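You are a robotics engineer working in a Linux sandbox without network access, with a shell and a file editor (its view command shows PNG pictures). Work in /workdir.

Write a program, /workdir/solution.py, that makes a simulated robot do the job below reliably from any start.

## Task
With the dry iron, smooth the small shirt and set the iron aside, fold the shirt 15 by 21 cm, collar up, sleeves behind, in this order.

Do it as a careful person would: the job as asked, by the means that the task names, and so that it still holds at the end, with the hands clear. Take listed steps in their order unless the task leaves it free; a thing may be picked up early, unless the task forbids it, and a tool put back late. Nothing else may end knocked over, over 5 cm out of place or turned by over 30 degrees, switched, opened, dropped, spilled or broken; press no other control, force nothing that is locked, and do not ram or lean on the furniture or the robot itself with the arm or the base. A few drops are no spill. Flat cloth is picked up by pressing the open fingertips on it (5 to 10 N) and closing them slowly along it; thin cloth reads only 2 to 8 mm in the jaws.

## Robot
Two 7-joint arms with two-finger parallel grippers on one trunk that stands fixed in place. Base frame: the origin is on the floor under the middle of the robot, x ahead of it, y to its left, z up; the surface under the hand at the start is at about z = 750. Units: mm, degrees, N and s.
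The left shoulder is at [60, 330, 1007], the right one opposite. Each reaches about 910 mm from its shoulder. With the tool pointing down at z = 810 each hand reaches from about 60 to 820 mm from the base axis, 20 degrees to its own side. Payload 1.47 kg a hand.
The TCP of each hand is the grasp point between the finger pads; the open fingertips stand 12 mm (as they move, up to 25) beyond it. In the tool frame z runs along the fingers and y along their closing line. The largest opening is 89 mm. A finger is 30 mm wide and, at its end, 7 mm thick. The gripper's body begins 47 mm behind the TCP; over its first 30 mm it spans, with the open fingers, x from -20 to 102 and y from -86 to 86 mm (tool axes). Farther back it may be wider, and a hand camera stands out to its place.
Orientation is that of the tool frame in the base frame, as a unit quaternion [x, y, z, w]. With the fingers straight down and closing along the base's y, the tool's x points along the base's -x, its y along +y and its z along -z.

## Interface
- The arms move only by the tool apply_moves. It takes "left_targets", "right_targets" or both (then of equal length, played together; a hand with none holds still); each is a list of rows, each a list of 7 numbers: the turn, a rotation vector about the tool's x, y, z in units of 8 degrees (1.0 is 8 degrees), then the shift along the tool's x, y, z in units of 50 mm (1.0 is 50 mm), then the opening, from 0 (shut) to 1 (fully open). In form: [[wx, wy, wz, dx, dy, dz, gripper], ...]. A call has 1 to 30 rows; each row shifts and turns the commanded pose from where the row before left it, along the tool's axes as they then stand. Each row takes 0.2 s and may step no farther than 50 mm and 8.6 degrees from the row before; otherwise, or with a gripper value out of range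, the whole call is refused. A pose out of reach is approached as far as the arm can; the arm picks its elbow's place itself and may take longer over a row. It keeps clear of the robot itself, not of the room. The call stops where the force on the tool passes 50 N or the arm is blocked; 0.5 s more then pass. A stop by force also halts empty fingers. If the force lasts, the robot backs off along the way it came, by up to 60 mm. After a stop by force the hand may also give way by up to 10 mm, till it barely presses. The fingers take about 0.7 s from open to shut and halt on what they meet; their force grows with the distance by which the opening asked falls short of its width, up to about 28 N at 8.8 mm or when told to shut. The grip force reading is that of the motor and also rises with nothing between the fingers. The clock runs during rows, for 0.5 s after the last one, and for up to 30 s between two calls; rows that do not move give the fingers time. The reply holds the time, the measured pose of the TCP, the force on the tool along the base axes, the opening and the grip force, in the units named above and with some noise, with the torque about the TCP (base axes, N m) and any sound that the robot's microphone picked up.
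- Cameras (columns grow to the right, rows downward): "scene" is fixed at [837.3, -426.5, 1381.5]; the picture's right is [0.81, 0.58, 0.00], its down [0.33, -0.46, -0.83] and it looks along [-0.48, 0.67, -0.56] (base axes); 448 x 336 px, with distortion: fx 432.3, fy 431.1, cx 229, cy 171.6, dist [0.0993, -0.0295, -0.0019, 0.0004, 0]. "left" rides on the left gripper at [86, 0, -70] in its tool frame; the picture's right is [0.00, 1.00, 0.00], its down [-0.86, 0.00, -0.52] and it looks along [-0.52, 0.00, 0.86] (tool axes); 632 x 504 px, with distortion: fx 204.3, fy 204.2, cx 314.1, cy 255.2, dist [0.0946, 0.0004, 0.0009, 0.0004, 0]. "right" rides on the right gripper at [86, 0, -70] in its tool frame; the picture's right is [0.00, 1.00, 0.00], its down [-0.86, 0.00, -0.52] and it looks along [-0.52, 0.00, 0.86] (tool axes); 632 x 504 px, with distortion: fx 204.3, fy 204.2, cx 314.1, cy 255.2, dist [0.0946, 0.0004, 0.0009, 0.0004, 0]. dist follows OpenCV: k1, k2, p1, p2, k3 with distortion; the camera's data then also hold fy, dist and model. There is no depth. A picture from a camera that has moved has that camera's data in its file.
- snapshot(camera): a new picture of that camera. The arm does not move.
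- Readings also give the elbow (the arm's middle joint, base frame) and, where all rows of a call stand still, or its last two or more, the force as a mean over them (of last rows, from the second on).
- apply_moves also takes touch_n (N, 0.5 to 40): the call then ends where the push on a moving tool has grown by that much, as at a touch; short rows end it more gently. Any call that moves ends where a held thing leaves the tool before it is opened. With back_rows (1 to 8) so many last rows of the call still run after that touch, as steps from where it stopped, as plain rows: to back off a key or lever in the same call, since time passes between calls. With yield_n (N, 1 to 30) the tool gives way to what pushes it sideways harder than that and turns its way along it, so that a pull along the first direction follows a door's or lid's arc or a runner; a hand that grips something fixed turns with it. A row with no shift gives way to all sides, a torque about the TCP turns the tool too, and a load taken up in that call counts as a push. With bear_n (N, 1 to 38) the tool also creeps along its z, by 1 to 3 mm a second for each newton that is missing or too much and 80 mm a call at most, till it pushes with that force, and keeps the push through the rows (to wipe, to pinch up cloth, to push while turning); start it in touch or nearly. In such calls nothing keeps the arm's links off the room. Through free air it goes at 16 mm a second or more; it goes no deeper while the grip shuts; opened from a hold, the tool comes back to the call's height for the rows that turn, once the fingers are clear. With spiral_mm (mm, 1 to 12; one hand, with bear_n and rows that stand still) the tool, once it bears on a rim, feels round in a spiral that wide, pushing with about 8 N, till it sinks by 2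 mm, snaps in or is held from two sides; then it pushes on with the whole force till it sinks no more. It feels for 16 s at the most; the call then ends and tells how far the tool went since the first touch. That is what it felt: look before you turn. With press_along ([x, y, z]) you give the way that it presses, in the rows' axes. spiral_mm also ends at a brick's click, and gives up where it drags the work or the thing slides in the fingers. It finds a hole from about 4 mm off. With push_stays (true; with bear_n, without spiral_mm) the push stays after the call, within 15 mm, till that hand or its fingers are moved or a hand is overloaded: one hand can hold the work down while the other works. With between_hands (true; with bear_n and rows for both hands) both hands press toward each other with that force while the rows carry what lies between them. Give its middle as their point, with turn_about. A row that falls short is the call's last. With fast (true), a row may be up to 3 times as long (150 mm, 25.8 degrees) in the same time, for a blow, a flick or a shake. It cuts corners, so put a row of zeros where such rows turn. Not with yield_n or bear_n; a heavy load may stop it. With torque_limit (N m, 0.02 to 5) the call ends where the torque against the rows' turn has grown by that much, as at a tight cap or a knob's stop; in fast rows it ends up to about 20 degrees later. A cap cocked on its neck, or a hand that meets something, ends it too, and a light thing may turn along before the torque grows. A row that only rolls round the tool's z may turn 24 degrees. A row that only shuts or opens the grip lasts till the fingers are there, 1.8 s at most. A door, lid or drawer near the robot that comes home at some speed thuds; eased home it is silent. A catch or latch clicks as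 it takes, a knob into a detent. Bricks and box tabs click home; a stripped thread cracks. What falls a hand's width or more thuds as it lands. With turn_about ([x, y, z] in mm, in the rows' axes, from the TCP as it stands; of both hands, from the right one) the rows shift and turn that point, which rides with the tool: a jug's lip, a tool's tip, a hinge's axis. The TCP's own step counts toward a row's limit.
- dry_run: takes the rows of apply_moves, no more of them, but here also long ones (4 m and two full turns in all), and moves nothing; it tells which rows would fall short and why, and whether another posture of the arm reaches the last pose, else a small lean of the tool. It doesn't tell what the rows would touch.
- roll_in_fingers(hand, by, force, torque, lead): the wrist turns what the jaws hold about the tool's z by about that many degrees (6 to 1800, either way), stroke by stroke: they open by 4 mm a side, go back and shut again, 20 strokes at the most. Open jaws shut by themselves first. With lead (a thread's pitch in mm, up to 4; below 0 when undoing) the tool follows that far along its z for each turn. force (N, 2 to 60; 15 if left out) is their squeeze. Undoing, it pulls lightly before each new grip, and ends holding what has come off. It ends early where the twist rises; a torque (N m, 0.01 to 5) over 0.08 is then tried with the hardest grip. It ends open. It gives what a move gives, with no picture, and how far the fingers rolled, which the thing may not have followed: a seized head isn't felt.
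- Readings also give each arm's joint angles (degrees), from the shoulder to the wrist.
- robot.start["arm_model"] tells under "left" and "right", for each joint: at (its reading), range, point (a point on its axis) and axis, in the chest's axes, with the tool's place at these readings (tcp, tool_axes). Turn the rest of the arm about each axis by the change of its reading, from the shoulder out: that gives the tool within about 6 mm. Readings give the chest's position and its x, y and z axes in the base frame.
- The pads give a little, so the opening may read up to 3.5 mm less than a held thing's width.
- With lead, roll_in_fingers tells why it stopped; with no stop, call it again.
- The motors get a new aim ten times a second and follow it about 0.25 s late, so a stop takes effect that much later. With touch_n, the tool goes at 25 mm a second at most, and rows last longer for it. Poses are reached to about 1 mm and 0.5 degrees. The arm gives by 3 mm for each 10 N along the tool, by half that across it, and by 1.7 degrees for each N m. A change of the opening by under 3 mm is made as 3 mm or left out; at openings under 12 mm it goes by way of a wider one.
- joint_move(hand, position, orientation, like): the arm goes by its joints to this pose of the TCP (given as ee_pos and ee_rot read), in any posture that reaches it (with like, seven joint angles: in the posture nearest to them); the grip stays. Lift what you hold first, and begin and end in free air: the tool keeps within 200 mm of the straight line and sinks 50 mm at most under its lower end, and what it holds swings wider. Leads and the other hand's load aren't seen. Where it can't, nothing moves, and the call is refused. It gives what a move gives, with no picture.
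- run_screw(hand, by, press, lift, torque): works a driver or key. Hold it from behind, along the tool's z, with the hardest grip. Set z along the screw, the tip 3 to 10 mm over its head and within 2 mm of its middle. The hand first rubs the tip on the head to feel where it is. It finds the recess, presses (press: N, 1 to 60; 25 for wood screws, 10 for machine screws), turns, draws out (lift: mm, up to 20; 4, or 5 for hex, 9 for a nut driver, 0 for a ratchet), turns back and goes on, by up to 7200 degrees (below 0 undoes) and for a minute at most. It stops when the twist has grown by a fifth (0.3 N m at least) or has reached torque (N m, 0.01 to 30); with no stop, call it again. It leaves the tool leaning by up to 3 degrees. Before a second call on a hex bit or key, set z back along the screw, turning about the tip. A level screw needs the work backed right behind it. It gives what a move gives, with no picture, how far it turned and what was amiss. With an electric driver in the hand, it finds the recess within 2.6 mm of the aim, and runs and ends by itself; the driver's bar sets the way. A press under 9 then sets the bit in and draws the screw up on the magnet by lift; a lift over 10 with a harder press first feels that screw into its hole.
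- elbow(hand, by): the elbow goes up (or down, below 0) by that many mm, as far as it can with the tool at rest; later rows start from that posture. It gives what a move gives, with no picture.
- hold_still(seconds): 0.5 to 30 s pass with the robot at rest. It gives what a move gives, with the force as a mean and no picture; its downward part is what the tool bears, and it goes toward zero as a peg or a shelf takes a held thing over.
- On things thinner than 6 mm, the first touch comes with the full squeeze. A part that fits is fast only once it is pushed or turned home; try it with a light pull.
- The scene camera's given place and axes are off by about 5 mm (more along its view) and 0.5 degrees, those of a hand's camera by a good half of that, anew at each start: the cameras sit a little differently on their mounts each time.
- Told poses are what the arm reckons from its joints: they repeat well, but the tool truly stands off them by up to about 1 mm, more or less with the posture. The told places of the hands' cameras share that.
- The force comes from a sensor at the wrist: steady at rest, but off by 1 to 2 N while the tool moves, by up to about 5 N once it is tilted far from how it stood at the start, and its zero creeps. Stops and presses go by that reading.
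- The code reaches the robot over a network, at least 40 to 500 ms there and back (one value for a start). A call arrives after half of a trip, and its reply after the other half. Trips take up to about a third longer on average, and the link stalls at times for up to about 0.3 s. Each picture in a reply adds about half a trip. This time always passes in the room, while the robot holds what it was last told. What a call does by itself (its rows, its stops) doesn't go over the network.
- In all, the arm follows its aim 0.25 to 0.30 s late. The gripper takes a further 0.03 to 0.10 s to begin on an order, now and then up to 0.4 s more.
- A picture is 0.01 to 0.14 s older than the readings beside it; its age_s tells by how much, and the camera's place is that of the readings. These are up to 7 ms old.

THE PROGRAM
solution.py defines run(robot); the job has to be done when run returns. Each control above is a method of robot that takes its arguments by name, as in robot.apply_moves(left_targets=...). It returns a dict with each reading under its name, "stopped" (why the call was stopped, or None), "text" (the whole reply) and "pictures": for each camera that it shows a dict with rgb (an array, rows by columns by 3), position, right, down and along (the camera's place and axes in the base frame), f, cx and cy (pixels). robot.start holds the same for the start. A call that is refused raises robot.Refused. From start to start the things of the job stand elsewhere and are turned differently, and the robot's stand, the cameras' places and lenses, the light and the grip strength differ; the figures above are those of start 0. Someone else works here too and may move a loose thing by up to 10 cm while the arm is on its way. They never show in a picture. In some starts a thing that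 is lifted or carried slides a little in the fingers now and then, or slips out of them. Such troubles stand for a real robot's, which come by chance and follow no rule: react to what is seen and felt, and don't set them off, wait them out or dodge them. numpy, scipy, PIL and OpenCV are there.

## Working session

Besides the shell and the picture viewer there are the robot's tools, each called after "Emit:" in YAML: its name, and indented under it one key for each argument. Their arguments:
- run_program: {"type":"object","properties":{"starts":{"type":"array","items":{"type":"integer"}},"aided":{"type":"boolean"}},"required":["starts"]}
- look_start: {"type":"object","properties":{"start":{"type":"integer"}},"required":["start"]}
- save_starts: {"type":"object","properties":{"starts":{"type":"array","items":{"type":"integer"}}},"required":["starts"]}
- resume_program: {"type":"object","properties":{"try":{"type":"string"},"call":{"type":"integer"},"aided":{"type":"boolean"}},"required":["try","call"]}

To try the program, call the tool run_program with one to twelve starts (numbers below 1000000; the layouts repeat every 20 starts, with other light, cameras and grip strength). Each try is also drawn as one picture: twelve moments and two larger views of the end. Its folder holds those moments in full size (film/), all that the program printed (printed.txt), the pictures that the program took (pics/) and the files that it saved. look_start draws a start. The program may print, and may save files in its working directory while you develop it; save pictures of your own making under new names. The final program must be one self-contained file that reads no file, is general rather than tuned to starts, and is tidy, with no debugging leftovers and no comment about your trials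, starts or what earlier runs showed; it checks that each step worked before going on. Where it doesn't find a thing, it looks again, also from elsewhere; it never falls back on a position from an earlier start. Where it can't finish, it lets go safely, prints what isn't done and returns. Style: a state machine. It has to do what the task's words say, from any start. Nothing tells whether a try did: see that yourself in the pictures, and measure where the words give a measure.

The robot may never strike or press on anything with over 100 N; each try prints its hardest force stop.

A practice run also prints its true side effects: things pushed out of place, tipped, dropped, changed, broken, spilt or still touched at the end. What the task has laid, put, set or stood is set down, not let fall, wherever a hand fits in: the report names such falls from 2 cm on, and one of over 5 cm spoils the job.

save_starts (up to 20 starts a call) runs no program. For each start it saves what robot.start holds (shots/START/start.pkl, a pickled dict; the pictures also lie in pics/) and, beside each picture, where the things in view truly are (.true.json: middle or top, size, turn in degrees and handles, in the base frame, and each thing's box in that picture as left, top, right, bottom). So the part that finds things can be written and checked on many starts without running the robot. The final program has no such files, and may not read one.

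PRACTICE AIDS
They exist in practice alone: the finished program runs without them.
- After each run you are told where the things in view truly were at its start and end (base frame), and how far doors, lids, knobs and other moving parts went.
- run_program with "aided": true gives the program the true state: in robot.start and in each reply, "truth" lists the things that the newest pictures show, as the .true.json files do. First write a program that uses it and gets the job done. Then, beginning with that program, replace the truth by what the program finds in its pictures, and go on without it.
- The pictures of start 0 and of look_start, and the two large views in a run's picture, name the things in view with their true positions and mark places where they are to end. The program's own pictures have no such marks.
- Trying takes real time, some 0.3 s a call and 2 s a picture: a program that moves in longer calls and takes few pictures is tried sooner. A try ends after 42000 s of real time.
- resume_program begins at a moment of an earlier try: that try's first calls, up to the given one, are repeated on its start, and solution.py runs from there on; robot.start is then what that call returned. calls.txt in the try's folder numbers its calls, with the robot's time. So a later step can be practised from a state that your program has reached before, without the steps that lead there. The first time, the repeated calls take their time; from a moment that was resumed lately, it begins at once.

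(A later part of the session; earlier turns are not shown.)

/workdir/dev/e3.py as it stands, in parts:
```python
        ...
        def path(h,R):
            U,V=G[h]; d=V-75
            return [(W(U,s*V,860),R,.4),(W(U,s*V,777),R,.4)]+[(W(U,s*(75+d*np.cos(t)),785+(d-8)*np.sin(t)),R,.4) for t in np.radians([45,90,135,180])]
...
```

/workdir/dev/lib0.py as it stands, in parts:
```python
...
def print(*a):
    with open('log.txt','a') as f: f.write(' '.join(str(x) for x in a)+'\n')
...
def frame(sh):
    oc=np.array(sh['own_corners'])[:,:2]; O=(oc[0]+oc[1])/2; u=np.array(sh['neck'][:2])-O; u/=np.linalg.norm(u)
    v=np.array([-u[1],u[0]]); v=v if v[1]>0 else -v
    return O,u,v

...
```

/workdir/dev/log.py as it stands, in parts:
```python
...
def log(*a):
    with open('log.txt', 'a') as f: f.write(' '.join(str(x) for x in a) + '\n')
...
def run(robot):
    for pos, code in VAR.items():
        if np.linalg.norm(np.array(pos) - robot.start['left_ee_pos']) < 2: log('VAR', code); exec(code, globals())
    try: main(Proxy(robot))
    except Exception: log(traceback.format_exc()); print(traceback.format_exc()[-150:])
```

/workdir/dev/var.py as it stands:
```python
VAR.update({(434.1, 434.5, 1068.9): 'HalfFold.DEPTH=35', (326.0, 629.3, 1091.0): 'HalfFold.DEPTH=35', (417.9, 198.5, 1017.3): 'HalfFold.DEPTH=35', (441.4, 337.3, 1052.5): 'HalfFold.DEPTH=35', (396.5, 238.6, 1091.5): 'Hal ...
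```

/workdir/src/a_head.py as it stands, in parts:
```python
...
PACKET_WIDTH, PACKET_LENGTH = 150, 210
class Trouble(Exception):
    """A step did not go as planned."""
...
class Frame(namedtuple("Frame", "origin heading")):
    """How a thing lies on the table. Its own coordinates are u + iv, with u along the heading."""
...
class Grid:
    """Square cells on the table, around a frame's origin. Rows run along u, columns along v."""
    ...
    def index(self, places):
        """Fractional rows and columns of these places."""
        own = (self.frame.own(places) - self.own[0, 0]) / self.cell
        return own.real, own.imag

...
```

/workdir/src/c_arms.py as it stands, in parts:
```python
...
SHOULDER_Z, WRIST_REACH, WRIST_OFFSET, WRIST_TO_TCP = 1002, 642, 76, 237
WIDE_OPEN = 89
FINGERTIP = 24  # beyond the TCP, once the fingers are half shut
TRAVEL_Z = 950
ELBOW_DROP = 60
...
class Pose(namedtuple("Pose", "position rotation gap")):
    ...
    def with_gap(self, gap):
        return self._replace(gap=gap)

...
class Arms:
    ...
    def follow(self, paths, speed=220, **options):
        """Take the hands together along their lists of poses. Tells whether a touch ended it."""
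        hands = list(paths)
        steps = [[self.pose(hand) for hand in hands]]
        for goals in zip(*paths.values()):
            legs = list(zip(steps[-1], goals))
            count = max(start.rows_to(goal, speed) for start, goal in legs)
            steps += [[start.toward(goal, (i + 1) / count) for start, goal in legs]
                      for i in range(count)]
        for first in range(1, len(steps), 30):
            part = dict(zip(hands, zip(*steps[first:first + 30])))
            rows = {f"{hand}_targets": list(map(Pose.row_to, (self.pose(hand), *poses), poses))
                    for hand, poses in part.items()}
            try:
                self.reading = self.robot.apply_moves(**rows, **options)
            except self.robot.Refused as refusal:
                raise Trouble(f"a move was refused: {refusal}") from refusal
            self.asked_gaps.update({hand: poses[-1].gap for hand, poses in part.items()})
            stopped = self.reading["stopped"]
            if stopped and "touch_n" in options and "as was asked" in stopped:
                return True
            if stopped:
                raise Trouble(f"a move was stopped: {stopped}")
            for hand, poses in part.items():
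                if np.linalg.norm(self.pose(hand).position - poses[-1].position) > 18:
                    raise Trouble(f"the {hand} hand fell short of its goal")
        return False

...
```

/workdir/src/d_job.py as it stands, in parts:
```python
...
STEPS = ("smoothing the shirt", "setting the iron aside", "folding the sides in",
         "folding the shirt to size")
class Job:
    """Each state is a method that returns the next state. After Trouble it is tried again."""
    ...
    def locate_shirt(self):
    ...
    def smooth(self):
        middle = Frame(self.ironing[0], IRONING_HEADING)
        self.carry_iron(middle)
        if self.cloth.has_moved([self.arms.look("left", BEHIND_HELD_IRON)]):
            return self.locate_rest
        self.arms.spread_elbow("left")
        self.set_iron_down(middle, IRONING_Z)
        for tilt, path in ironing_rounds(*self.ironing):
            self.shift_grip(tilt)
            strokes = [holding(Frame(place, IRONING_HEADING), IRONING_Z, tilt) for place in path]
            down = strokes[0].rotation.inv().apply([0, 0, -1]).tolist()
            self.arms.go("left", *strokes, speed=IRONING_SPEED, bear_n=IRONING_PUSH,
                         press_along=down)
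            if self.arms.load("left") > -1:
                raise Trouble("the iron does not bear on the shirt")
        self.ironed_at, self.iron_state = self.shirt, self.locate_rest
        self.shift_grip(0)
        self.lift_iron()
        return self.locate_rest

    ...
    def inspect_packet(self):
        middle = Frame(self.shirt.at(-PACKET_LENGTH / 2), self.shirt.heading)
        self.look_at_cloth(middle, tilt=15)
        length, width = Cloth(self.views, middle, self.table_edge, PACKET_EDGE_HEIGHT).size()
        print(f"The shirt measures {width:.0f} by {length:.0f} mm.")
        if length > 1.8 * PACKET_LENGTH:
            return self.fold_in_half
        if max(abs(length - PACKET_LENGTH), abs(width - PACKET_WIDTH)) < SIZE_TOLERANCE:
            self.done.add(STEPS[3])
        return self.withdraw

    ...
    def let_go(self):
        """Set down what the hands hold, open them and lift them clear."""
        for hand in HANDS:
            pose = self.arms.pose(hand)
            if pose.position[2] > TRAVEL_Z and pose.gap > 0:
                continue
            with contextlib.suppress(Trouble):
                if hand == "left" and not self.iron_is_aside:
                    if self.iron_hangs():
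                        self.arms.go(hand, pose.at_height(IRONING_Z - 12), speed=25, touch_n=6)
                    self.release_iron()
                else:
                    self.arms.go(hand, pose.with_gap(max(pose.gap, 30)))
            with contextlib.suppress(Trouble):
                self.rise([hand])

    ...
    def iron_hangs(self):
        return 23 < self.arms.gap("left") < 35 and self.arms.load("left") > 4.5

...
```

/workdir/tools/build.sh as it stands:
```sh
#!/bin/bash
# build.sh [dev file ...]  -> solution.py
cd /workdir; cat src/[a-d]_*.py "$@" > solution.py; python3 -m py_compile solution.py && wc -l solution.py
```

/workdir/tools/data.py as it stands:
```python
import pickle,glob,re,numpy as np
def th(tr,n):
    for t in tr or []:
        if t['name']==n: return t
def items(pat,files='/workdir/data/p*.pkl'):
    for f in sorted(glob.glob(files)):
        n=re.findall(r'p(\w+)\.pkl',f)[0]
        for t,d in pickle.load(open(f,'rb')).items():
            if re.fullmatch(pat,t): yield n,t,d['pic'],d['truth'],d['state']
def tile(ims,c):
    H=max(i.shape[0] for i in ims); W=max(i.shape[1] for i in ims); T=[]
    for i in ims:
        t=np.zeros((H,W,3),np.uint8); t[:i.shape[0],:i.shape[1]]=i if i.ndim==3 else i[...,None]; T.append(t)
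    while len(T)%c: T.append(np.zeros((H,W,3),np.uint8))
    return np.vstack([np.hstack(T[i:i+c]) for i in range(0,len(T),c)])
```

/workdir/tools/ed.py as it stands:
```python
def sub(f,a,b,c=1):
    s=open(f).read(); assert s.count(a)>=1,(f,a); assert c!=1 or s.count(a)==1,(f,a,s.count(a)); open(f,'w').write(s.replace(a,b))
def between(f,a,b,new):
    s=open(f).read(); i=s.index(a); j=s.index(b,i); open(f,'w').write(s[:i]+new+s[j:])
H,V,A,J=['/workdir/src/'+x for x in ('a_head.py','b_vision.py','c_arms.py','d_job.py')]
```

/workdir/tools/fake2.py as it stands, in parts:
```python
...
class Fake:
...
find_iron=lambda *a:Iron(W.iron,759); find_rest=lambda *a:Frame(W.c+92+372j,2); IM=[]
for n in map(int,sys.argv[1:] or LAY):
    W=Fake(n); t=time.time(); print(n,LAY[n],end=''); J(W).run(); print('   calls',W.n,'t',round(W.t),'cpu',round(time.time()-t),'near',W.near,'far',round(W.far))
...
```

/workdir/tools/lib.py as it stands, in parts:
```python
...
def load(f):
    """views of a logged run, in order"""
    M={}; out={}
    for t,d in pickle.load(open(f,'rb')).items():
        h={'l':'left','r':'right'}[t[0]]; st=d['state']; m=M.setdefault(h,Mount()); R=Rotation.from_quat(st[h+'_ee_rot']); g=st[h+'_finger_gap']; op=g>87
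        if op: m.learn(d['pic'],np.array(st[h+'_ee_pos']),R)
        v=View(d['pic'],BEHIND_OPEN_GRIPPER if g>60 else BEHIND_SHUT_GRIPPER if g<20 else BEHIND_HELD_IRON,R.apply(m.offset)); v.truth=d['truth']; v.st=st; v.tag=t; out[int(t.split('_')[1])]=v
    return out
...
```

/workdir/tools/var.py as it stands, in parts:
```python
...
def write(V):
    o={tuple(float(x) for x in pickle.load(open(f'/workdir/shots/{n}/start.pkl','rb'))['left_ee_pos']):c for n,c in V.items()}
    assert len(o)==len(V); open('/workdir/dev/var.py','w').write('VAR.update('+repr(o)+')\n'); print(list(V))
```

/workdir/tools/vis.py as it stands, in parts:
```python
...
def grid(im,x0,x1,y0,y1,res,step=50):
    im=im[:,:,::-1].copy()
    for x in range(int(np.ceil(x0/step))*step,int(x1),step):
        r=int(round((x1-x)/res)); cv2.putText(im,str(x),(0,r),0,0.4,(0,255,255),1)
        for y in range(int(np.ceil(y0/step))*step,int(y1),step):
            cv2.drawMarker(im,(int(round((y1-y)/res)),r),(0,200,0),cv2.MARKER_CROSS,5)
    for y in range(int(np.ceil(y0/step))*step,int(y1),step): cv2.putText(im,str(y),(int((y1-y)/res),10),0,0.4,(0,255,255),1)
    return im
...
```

View /workdir/out/a.png

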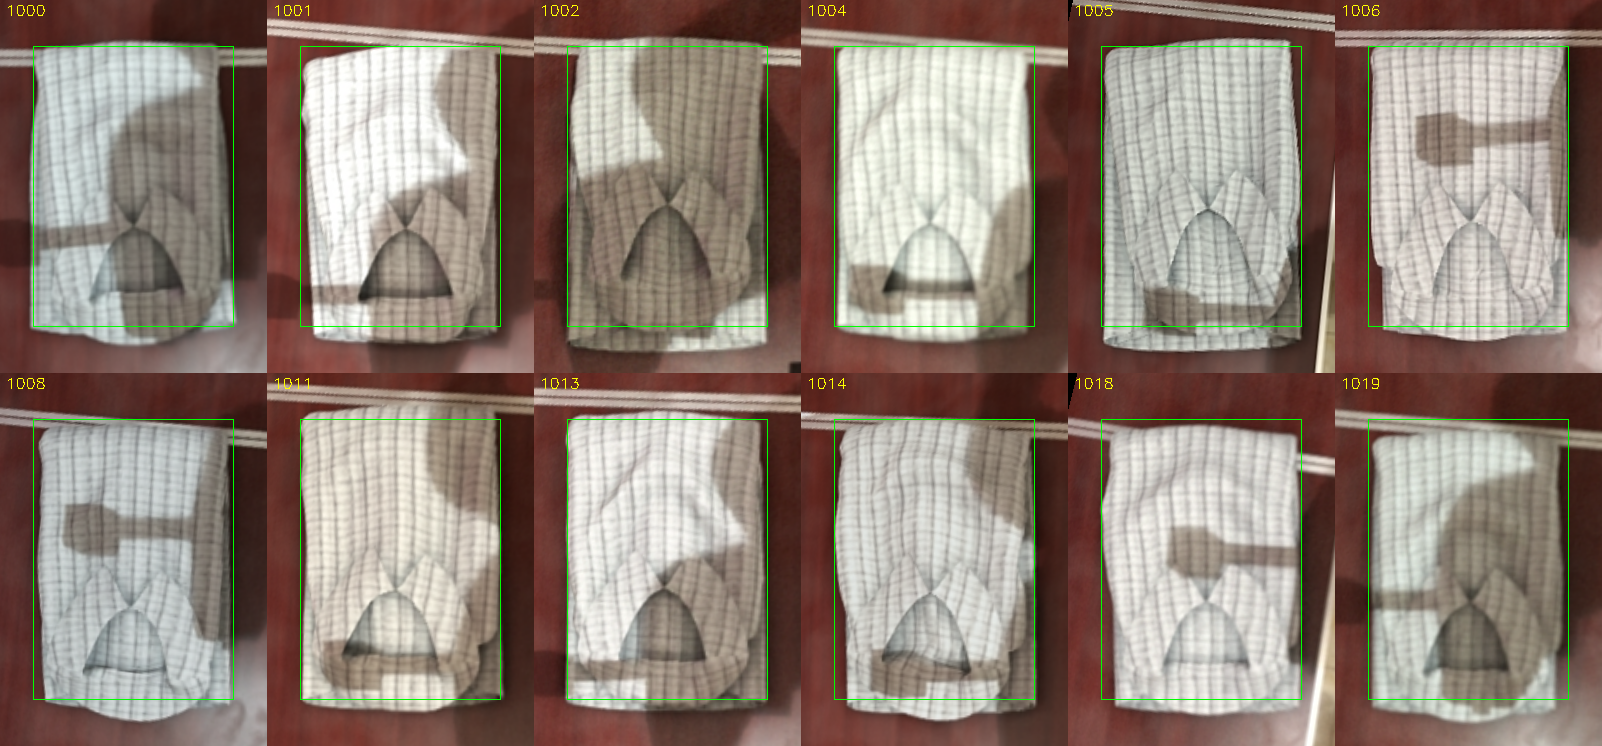

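View /workdir/runs/019_start1014/film.png

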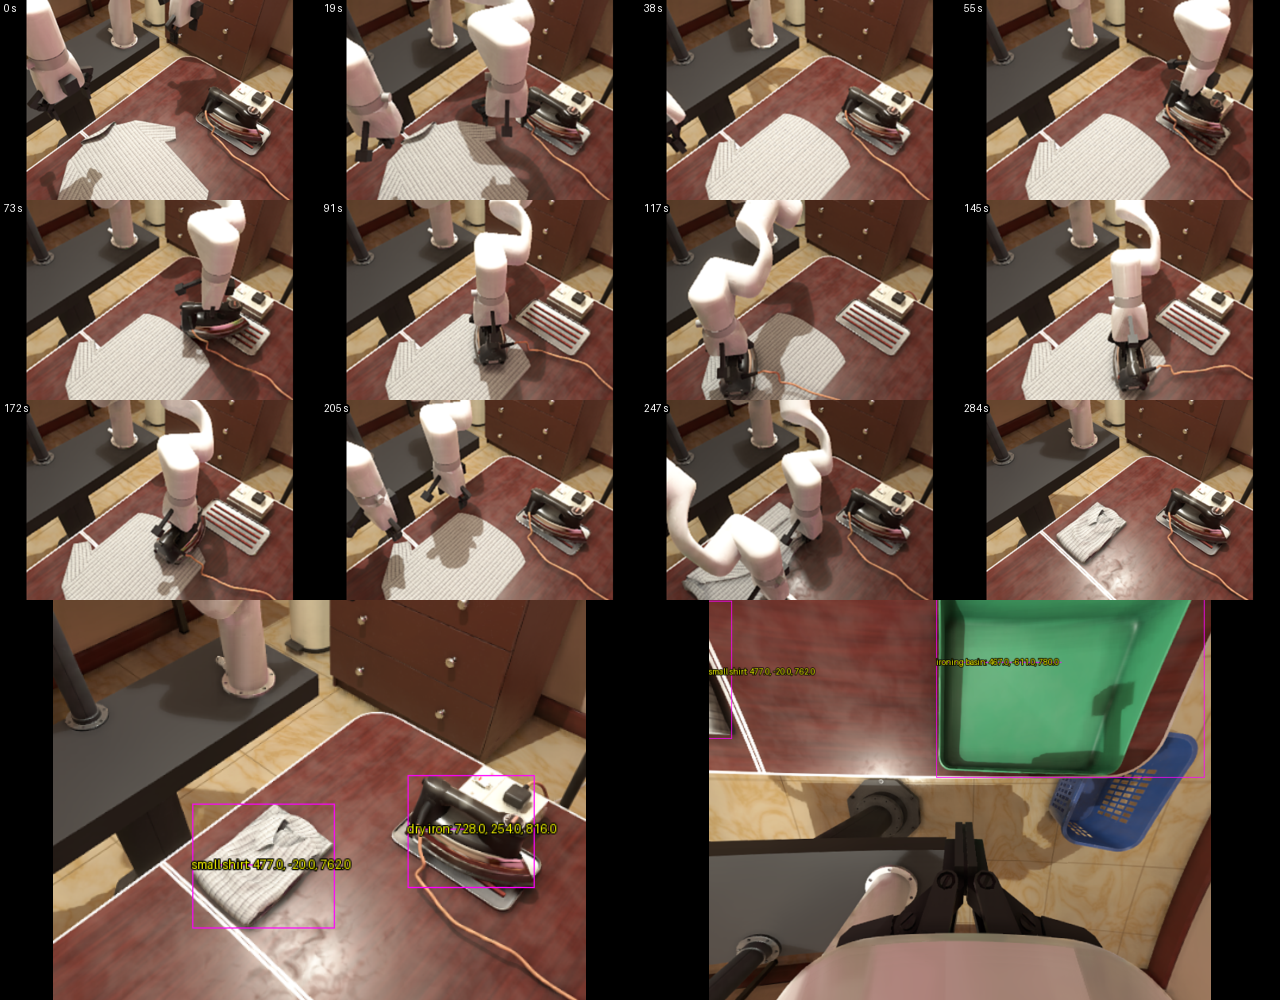

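```bash
cd /workdir && ls runs/019_start1014/pics | grep left.png | tr '\n' ' '; python3 - <<'E'
import glob,cv2,numpy as np,sys
sys.path.insert(0,'tools')
from data import tile
fs=sorted(glob.glob('runs/019_start1014/pics/*_left.png'))[2:11]
ims=[]
for f in fs:
    im=cv2.resize(cv2.imread(f),None,fx=.7,fy=.7); cv2.putText(im,f[-12:-4],(5,20),0,.6,(0,255,255),2); ims.append(im)
cv2.imwrite('out/b.png',tile(ims,3))
E
```

```text
000_left.png 014_left.png 029_left.png 035_left.png 048_left.png 051_left.png 057_left.png 090_left.png 097_left.png 099_left.png 111_left.png 123_left.png 141_left.png 
```

View /workdir/out/b.png

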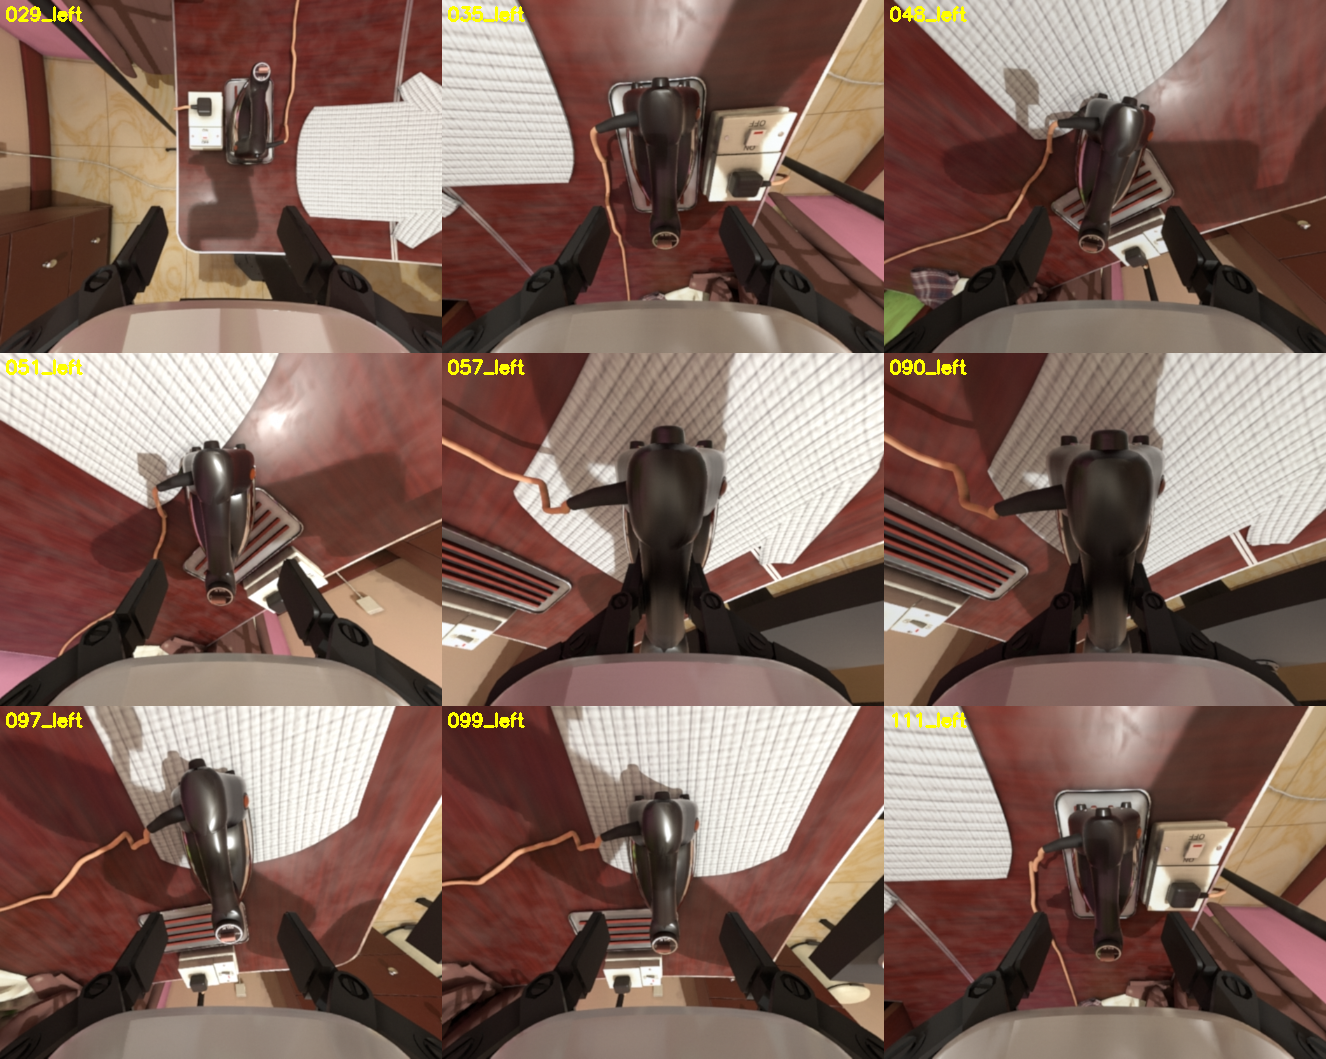

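```bash
cd /workdir && python3 - <<'E'
exec(open('tools/ed.py').read())
sub(A,"""        for first in range(1, len(steps), 30):
            part = dict(zip(hands, zip(*steps[first:first + 30])))
""","""        for numbers in np.array_split(range(1, len(steps)), np.ceil((len(steps) - 1) / MOST_ROWS)):
            part = dict(zip(hands, zip(*(steps[number] for number in numbers))))
""")
sub(A,"WIDE_OPEN = 89\n","WIDE_OPEN = 89\nMOST_ROWS = 30\n")
sub(J,"""            if self.arms.load("left") > -1:
""","""            if self.iron_hangs():
""")
E
awk 'length>100{print FILENAME": "FNR}' src/*.py; python3 tools/fake2.py 6 18; cat dev/fold.py tools/var.py
```

```text
6 (648, 30, 180)  goal 20j edge -246 tilt [(0, 11), (30, 7)] rows 298 cover 0.947 >1s 0.887 max 18s
 line 74 drag 148 tilt [0, 0] line 75 drag 0 tilt [0, -4] half left 0 5,-1,-0.1
The shirt measures 142 by 189 mm.
Not done: folding the shirt to size.
   calls 114 t 274 cpu 4 near {'left': (343, [378.0, 203.0, 784.0]), 'right': (307, [332.0, -325.0, 996.0])} far 720
18 (654, 29, 12)  goal (4+20j) edge -246 tilt [(0, 11), (30, 7)] rows 298 cover 0.945 >1s 0.884 max 18s
 line 74 drag 152 tilt [0, 0] line 75 drag 0 tilt [0, -8] half left 0 5,-1,-0.1
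The shirt measures 142 by 189 mm.
Not done: folding the shirt to size.
   calls 114 t 275 cpu 4 near {'left': (349, [384.0, 202.0, 784.0]), 'right': (308, [334.0, -325.0, 996.0])} far 718
def main(robot):
    j = Job(robot); j.done.update(STEPS[:2]); j.locate_shirt(); j.iron_home = Frame(j.shirt.origin + 92 + 372j, 0)
    j.tries['fold_in_half'] = MOST_TRIES - 1; j.tries['tuck_in'] = MOST_TRIES - 1
    def start(): return j.align_shirt
    j.locate_shirt = start; j.run()
import pickle
def write(V):
    o={tuple(float(x) for x in pickle.load(open(f'/workdir/shots/{n}/start.pkl','rb'))['left_ee_pos']):c for n,c in V.items()}
    assert len(o)==len(V); open('/workdir/dev/var.py','w').write('VAR.update('+repr(o)+')\n'); print(list(V))
```

```bash
cd /workdir && cat > dev/fault.py <<'E'
MOST_TRIES = 4
FAULT = dict(kind=None, used=False)
def main(robot):
    j = Job(robot); j.done.update(STEPS[:2]); j.locate_shirt(); j.iron_home = Frame(j.shirt.origin + 92 + 372j, 0)
    j.tries['fold_in_half'] = 0
    def start(): return j.align_shirt
    j.locate_shirt = start
    follow = j.arms.follow
    def faulty(paths, speed=220, **kw):
        n = len(next(iter(paths.values()))); k = FAULT['kind']
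        hit = not FAULT['used'] and ((k == 'side' and n == 12 and speed == 160 and j.side == FAULT['side']) or (k == 'half' and n == 18))
        if not hit: return follow(paths, speed, **kw)
        FAULT['used'] = True; i = FAULT['at']; log('   FAULT', FAULT)
        if FAULT.get('stop'):
            follow({h: list(p[:i]) for h, p in paths.items()}, speed); raise Trouble('injected stop')
        return follow({h: [q.with_gap(30) if h in FAULT['hands'] and i <= m < n - 2 else q for m, q in enumerate(p)] for h, p in paths.items()}, speed)
    j.arms.follow = faulty
    approach = j.approach_cloth
    def lying(goals):
        return approach(goals)
    look = j.look_at_cloth
    def liar(state):
        f = getattr(j, state)
        def g():
            if FAULT['kind'] == 'move' and not FAULT['used'] and FAULT['state'] == state and j.side == FAULT['side']:
                FAULT['used'] = True; by = FAULT['by']; log('   FAULT', FAULT)
                j.shirt = Frame(j.shirt.origin + by, j.shirt.heading); c = j.cloth
                c.grid = Grid(Frame(c.grid.frame.origin + by, c.grid.frame.heading), 340, 340, 2); c.places = c.places + by
            return f()
        g.__name__ = state; setattr(j, state, g)
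    liar('fold_side'); liar('fold_in_half')
    j.run()
E
python3 - <<'E'
import sys; sys.path.insert(0,'/workdir/tools')
import var
u=lambda **k:'FAULT.update(%r)'%k
var.write({0:u(kind='side',side=-1,hands=['right'],at=2),1:u(kind='side',side=-1,hands=['left'],at=2),3:u(kind='side',side=1,hands=['right'],at=3),4:u(kind='side',side=1,hands=['left'],at=3),
7:u(kind='side',side=1,stop=1,at=3),8:u(kind='side',side=-1,stop=1,at=6),9:u(kind='half',stop=1,at=3),10:u(kind='half',stop=1,at=7),12:u(kind='half',stop=1,at=12),
13:u(kind='move',state='fold_side',side=-1,by=50+60j),17:u(kind='move',state='fold_side',side=1,by=-30-80j),19:u(kind='move',state='fold_in_half',side=1,by=60+60j)})
E
tools/build.sh dev/log.py dev/var.py dev/fault.py
```

```text
[0, 1, 3, 4, 7, 8, 9, 10, 12, 13, 17, 19]
1228 solution.py
```

```bash
cd /workdir && python3 - <<'E' 2>&1 | tail -30
s=open('tools/fake2.py').read(); s=s[:s.index('for n in map(int')]
exec(s)
log=lambda *a:print(*a)
Job0=Job; Job=J
exec(open('dev/fault.py').read())
for f in (dict(kind='side',side=-1,hands=['right'],at=2),dict(kind='half',stop=1,at=3),dict(kind='move',state='fold_side',side=-1,by=50+60j),dict(kind='move',state='fold_in_half',side=1,by=60+60j),dict(kind='move',state='fold_side',side=1,by=-30-80j)):
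    FAULT.clear(); FAULT.update(f,used=False); W=Fake(8); main(W); print('--')
E
```

```text
 line 74 drag 122 tilt [0, 0] line 74 drag 0 tilt [0, 0] half left 0 5,-1,-0.1
The shirt measures 144 by 189 mm.
Not done: folding the shirt to size.
--
  goal (32+20j) edge -249 line 74 drag 122 tilt [0, 0] line 74 drag 0 tilt [0, 0]   FAULT {'kind': 'half', 'stop': 1, 'at': 3, 'used': True}
fold_in_half: injected stop
The shirt measures 144 by 389 mm.
 half left 0 5,-1,-0.1
The shirt measures 144 by 189 mm.
Not done: folding the shirt to size.
--
  goal (32+20j) edge -249   FAULT {'kind': 'move', 'state': 'fold_side', 'side': -1, 'by': (50+60j), 'used': True}
fold_side: the shirt has been moved
 line 74 drag 122 tilt [0, 0] line 74 drag 0 tilt [0, 0] half left 0 5,-1,-0.1
The shirt measures 142 by 189 mm.
Not done: folding the shirt to size.
--
  goal (32+20j) edge -249 line 74 drag 122 tilt [0, 0] line 74 drag 0 tilt [0, 0]   FAULT {'kind': 'move', 'state': 'fold_in_half', 'side': 1, 'by': (60+60j), 'used': True}
fold_in_half: the shirt has been moved
The shirt measures 142 by 381 mm.
 half left 0 5,0,-0.1
The shirt measures 144 by 189 mm.
Not done: folding the shirt to size.
--
  goal (32+20j) edge -249 line 74 drag 122 tilt [0, 0]   FAULT {'kind': 'move', 'state': 'fold_side', 'side': 1, 'by': (-30-80j), 'used': True}
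fold_side: the shirt has been moved
 line 75 drag 0 tilt [0, 0] half left 0 5,-1,-0.1
The shirt measures 144 by 189 mm.
Not done: folding the shirt to size.
--
```

```bash
cd /workdir && python3 - <<'E'
exec(open('tools/ed.py').read())
sub(J,"if length > 1.8 * PACKET_LENGTH:","if length > 1.6 * PACKET_LENGTH:")
E
tools/build.sh dev/log.py dev/var.py dev/fault.py
```

```text
1228 solution.py
```

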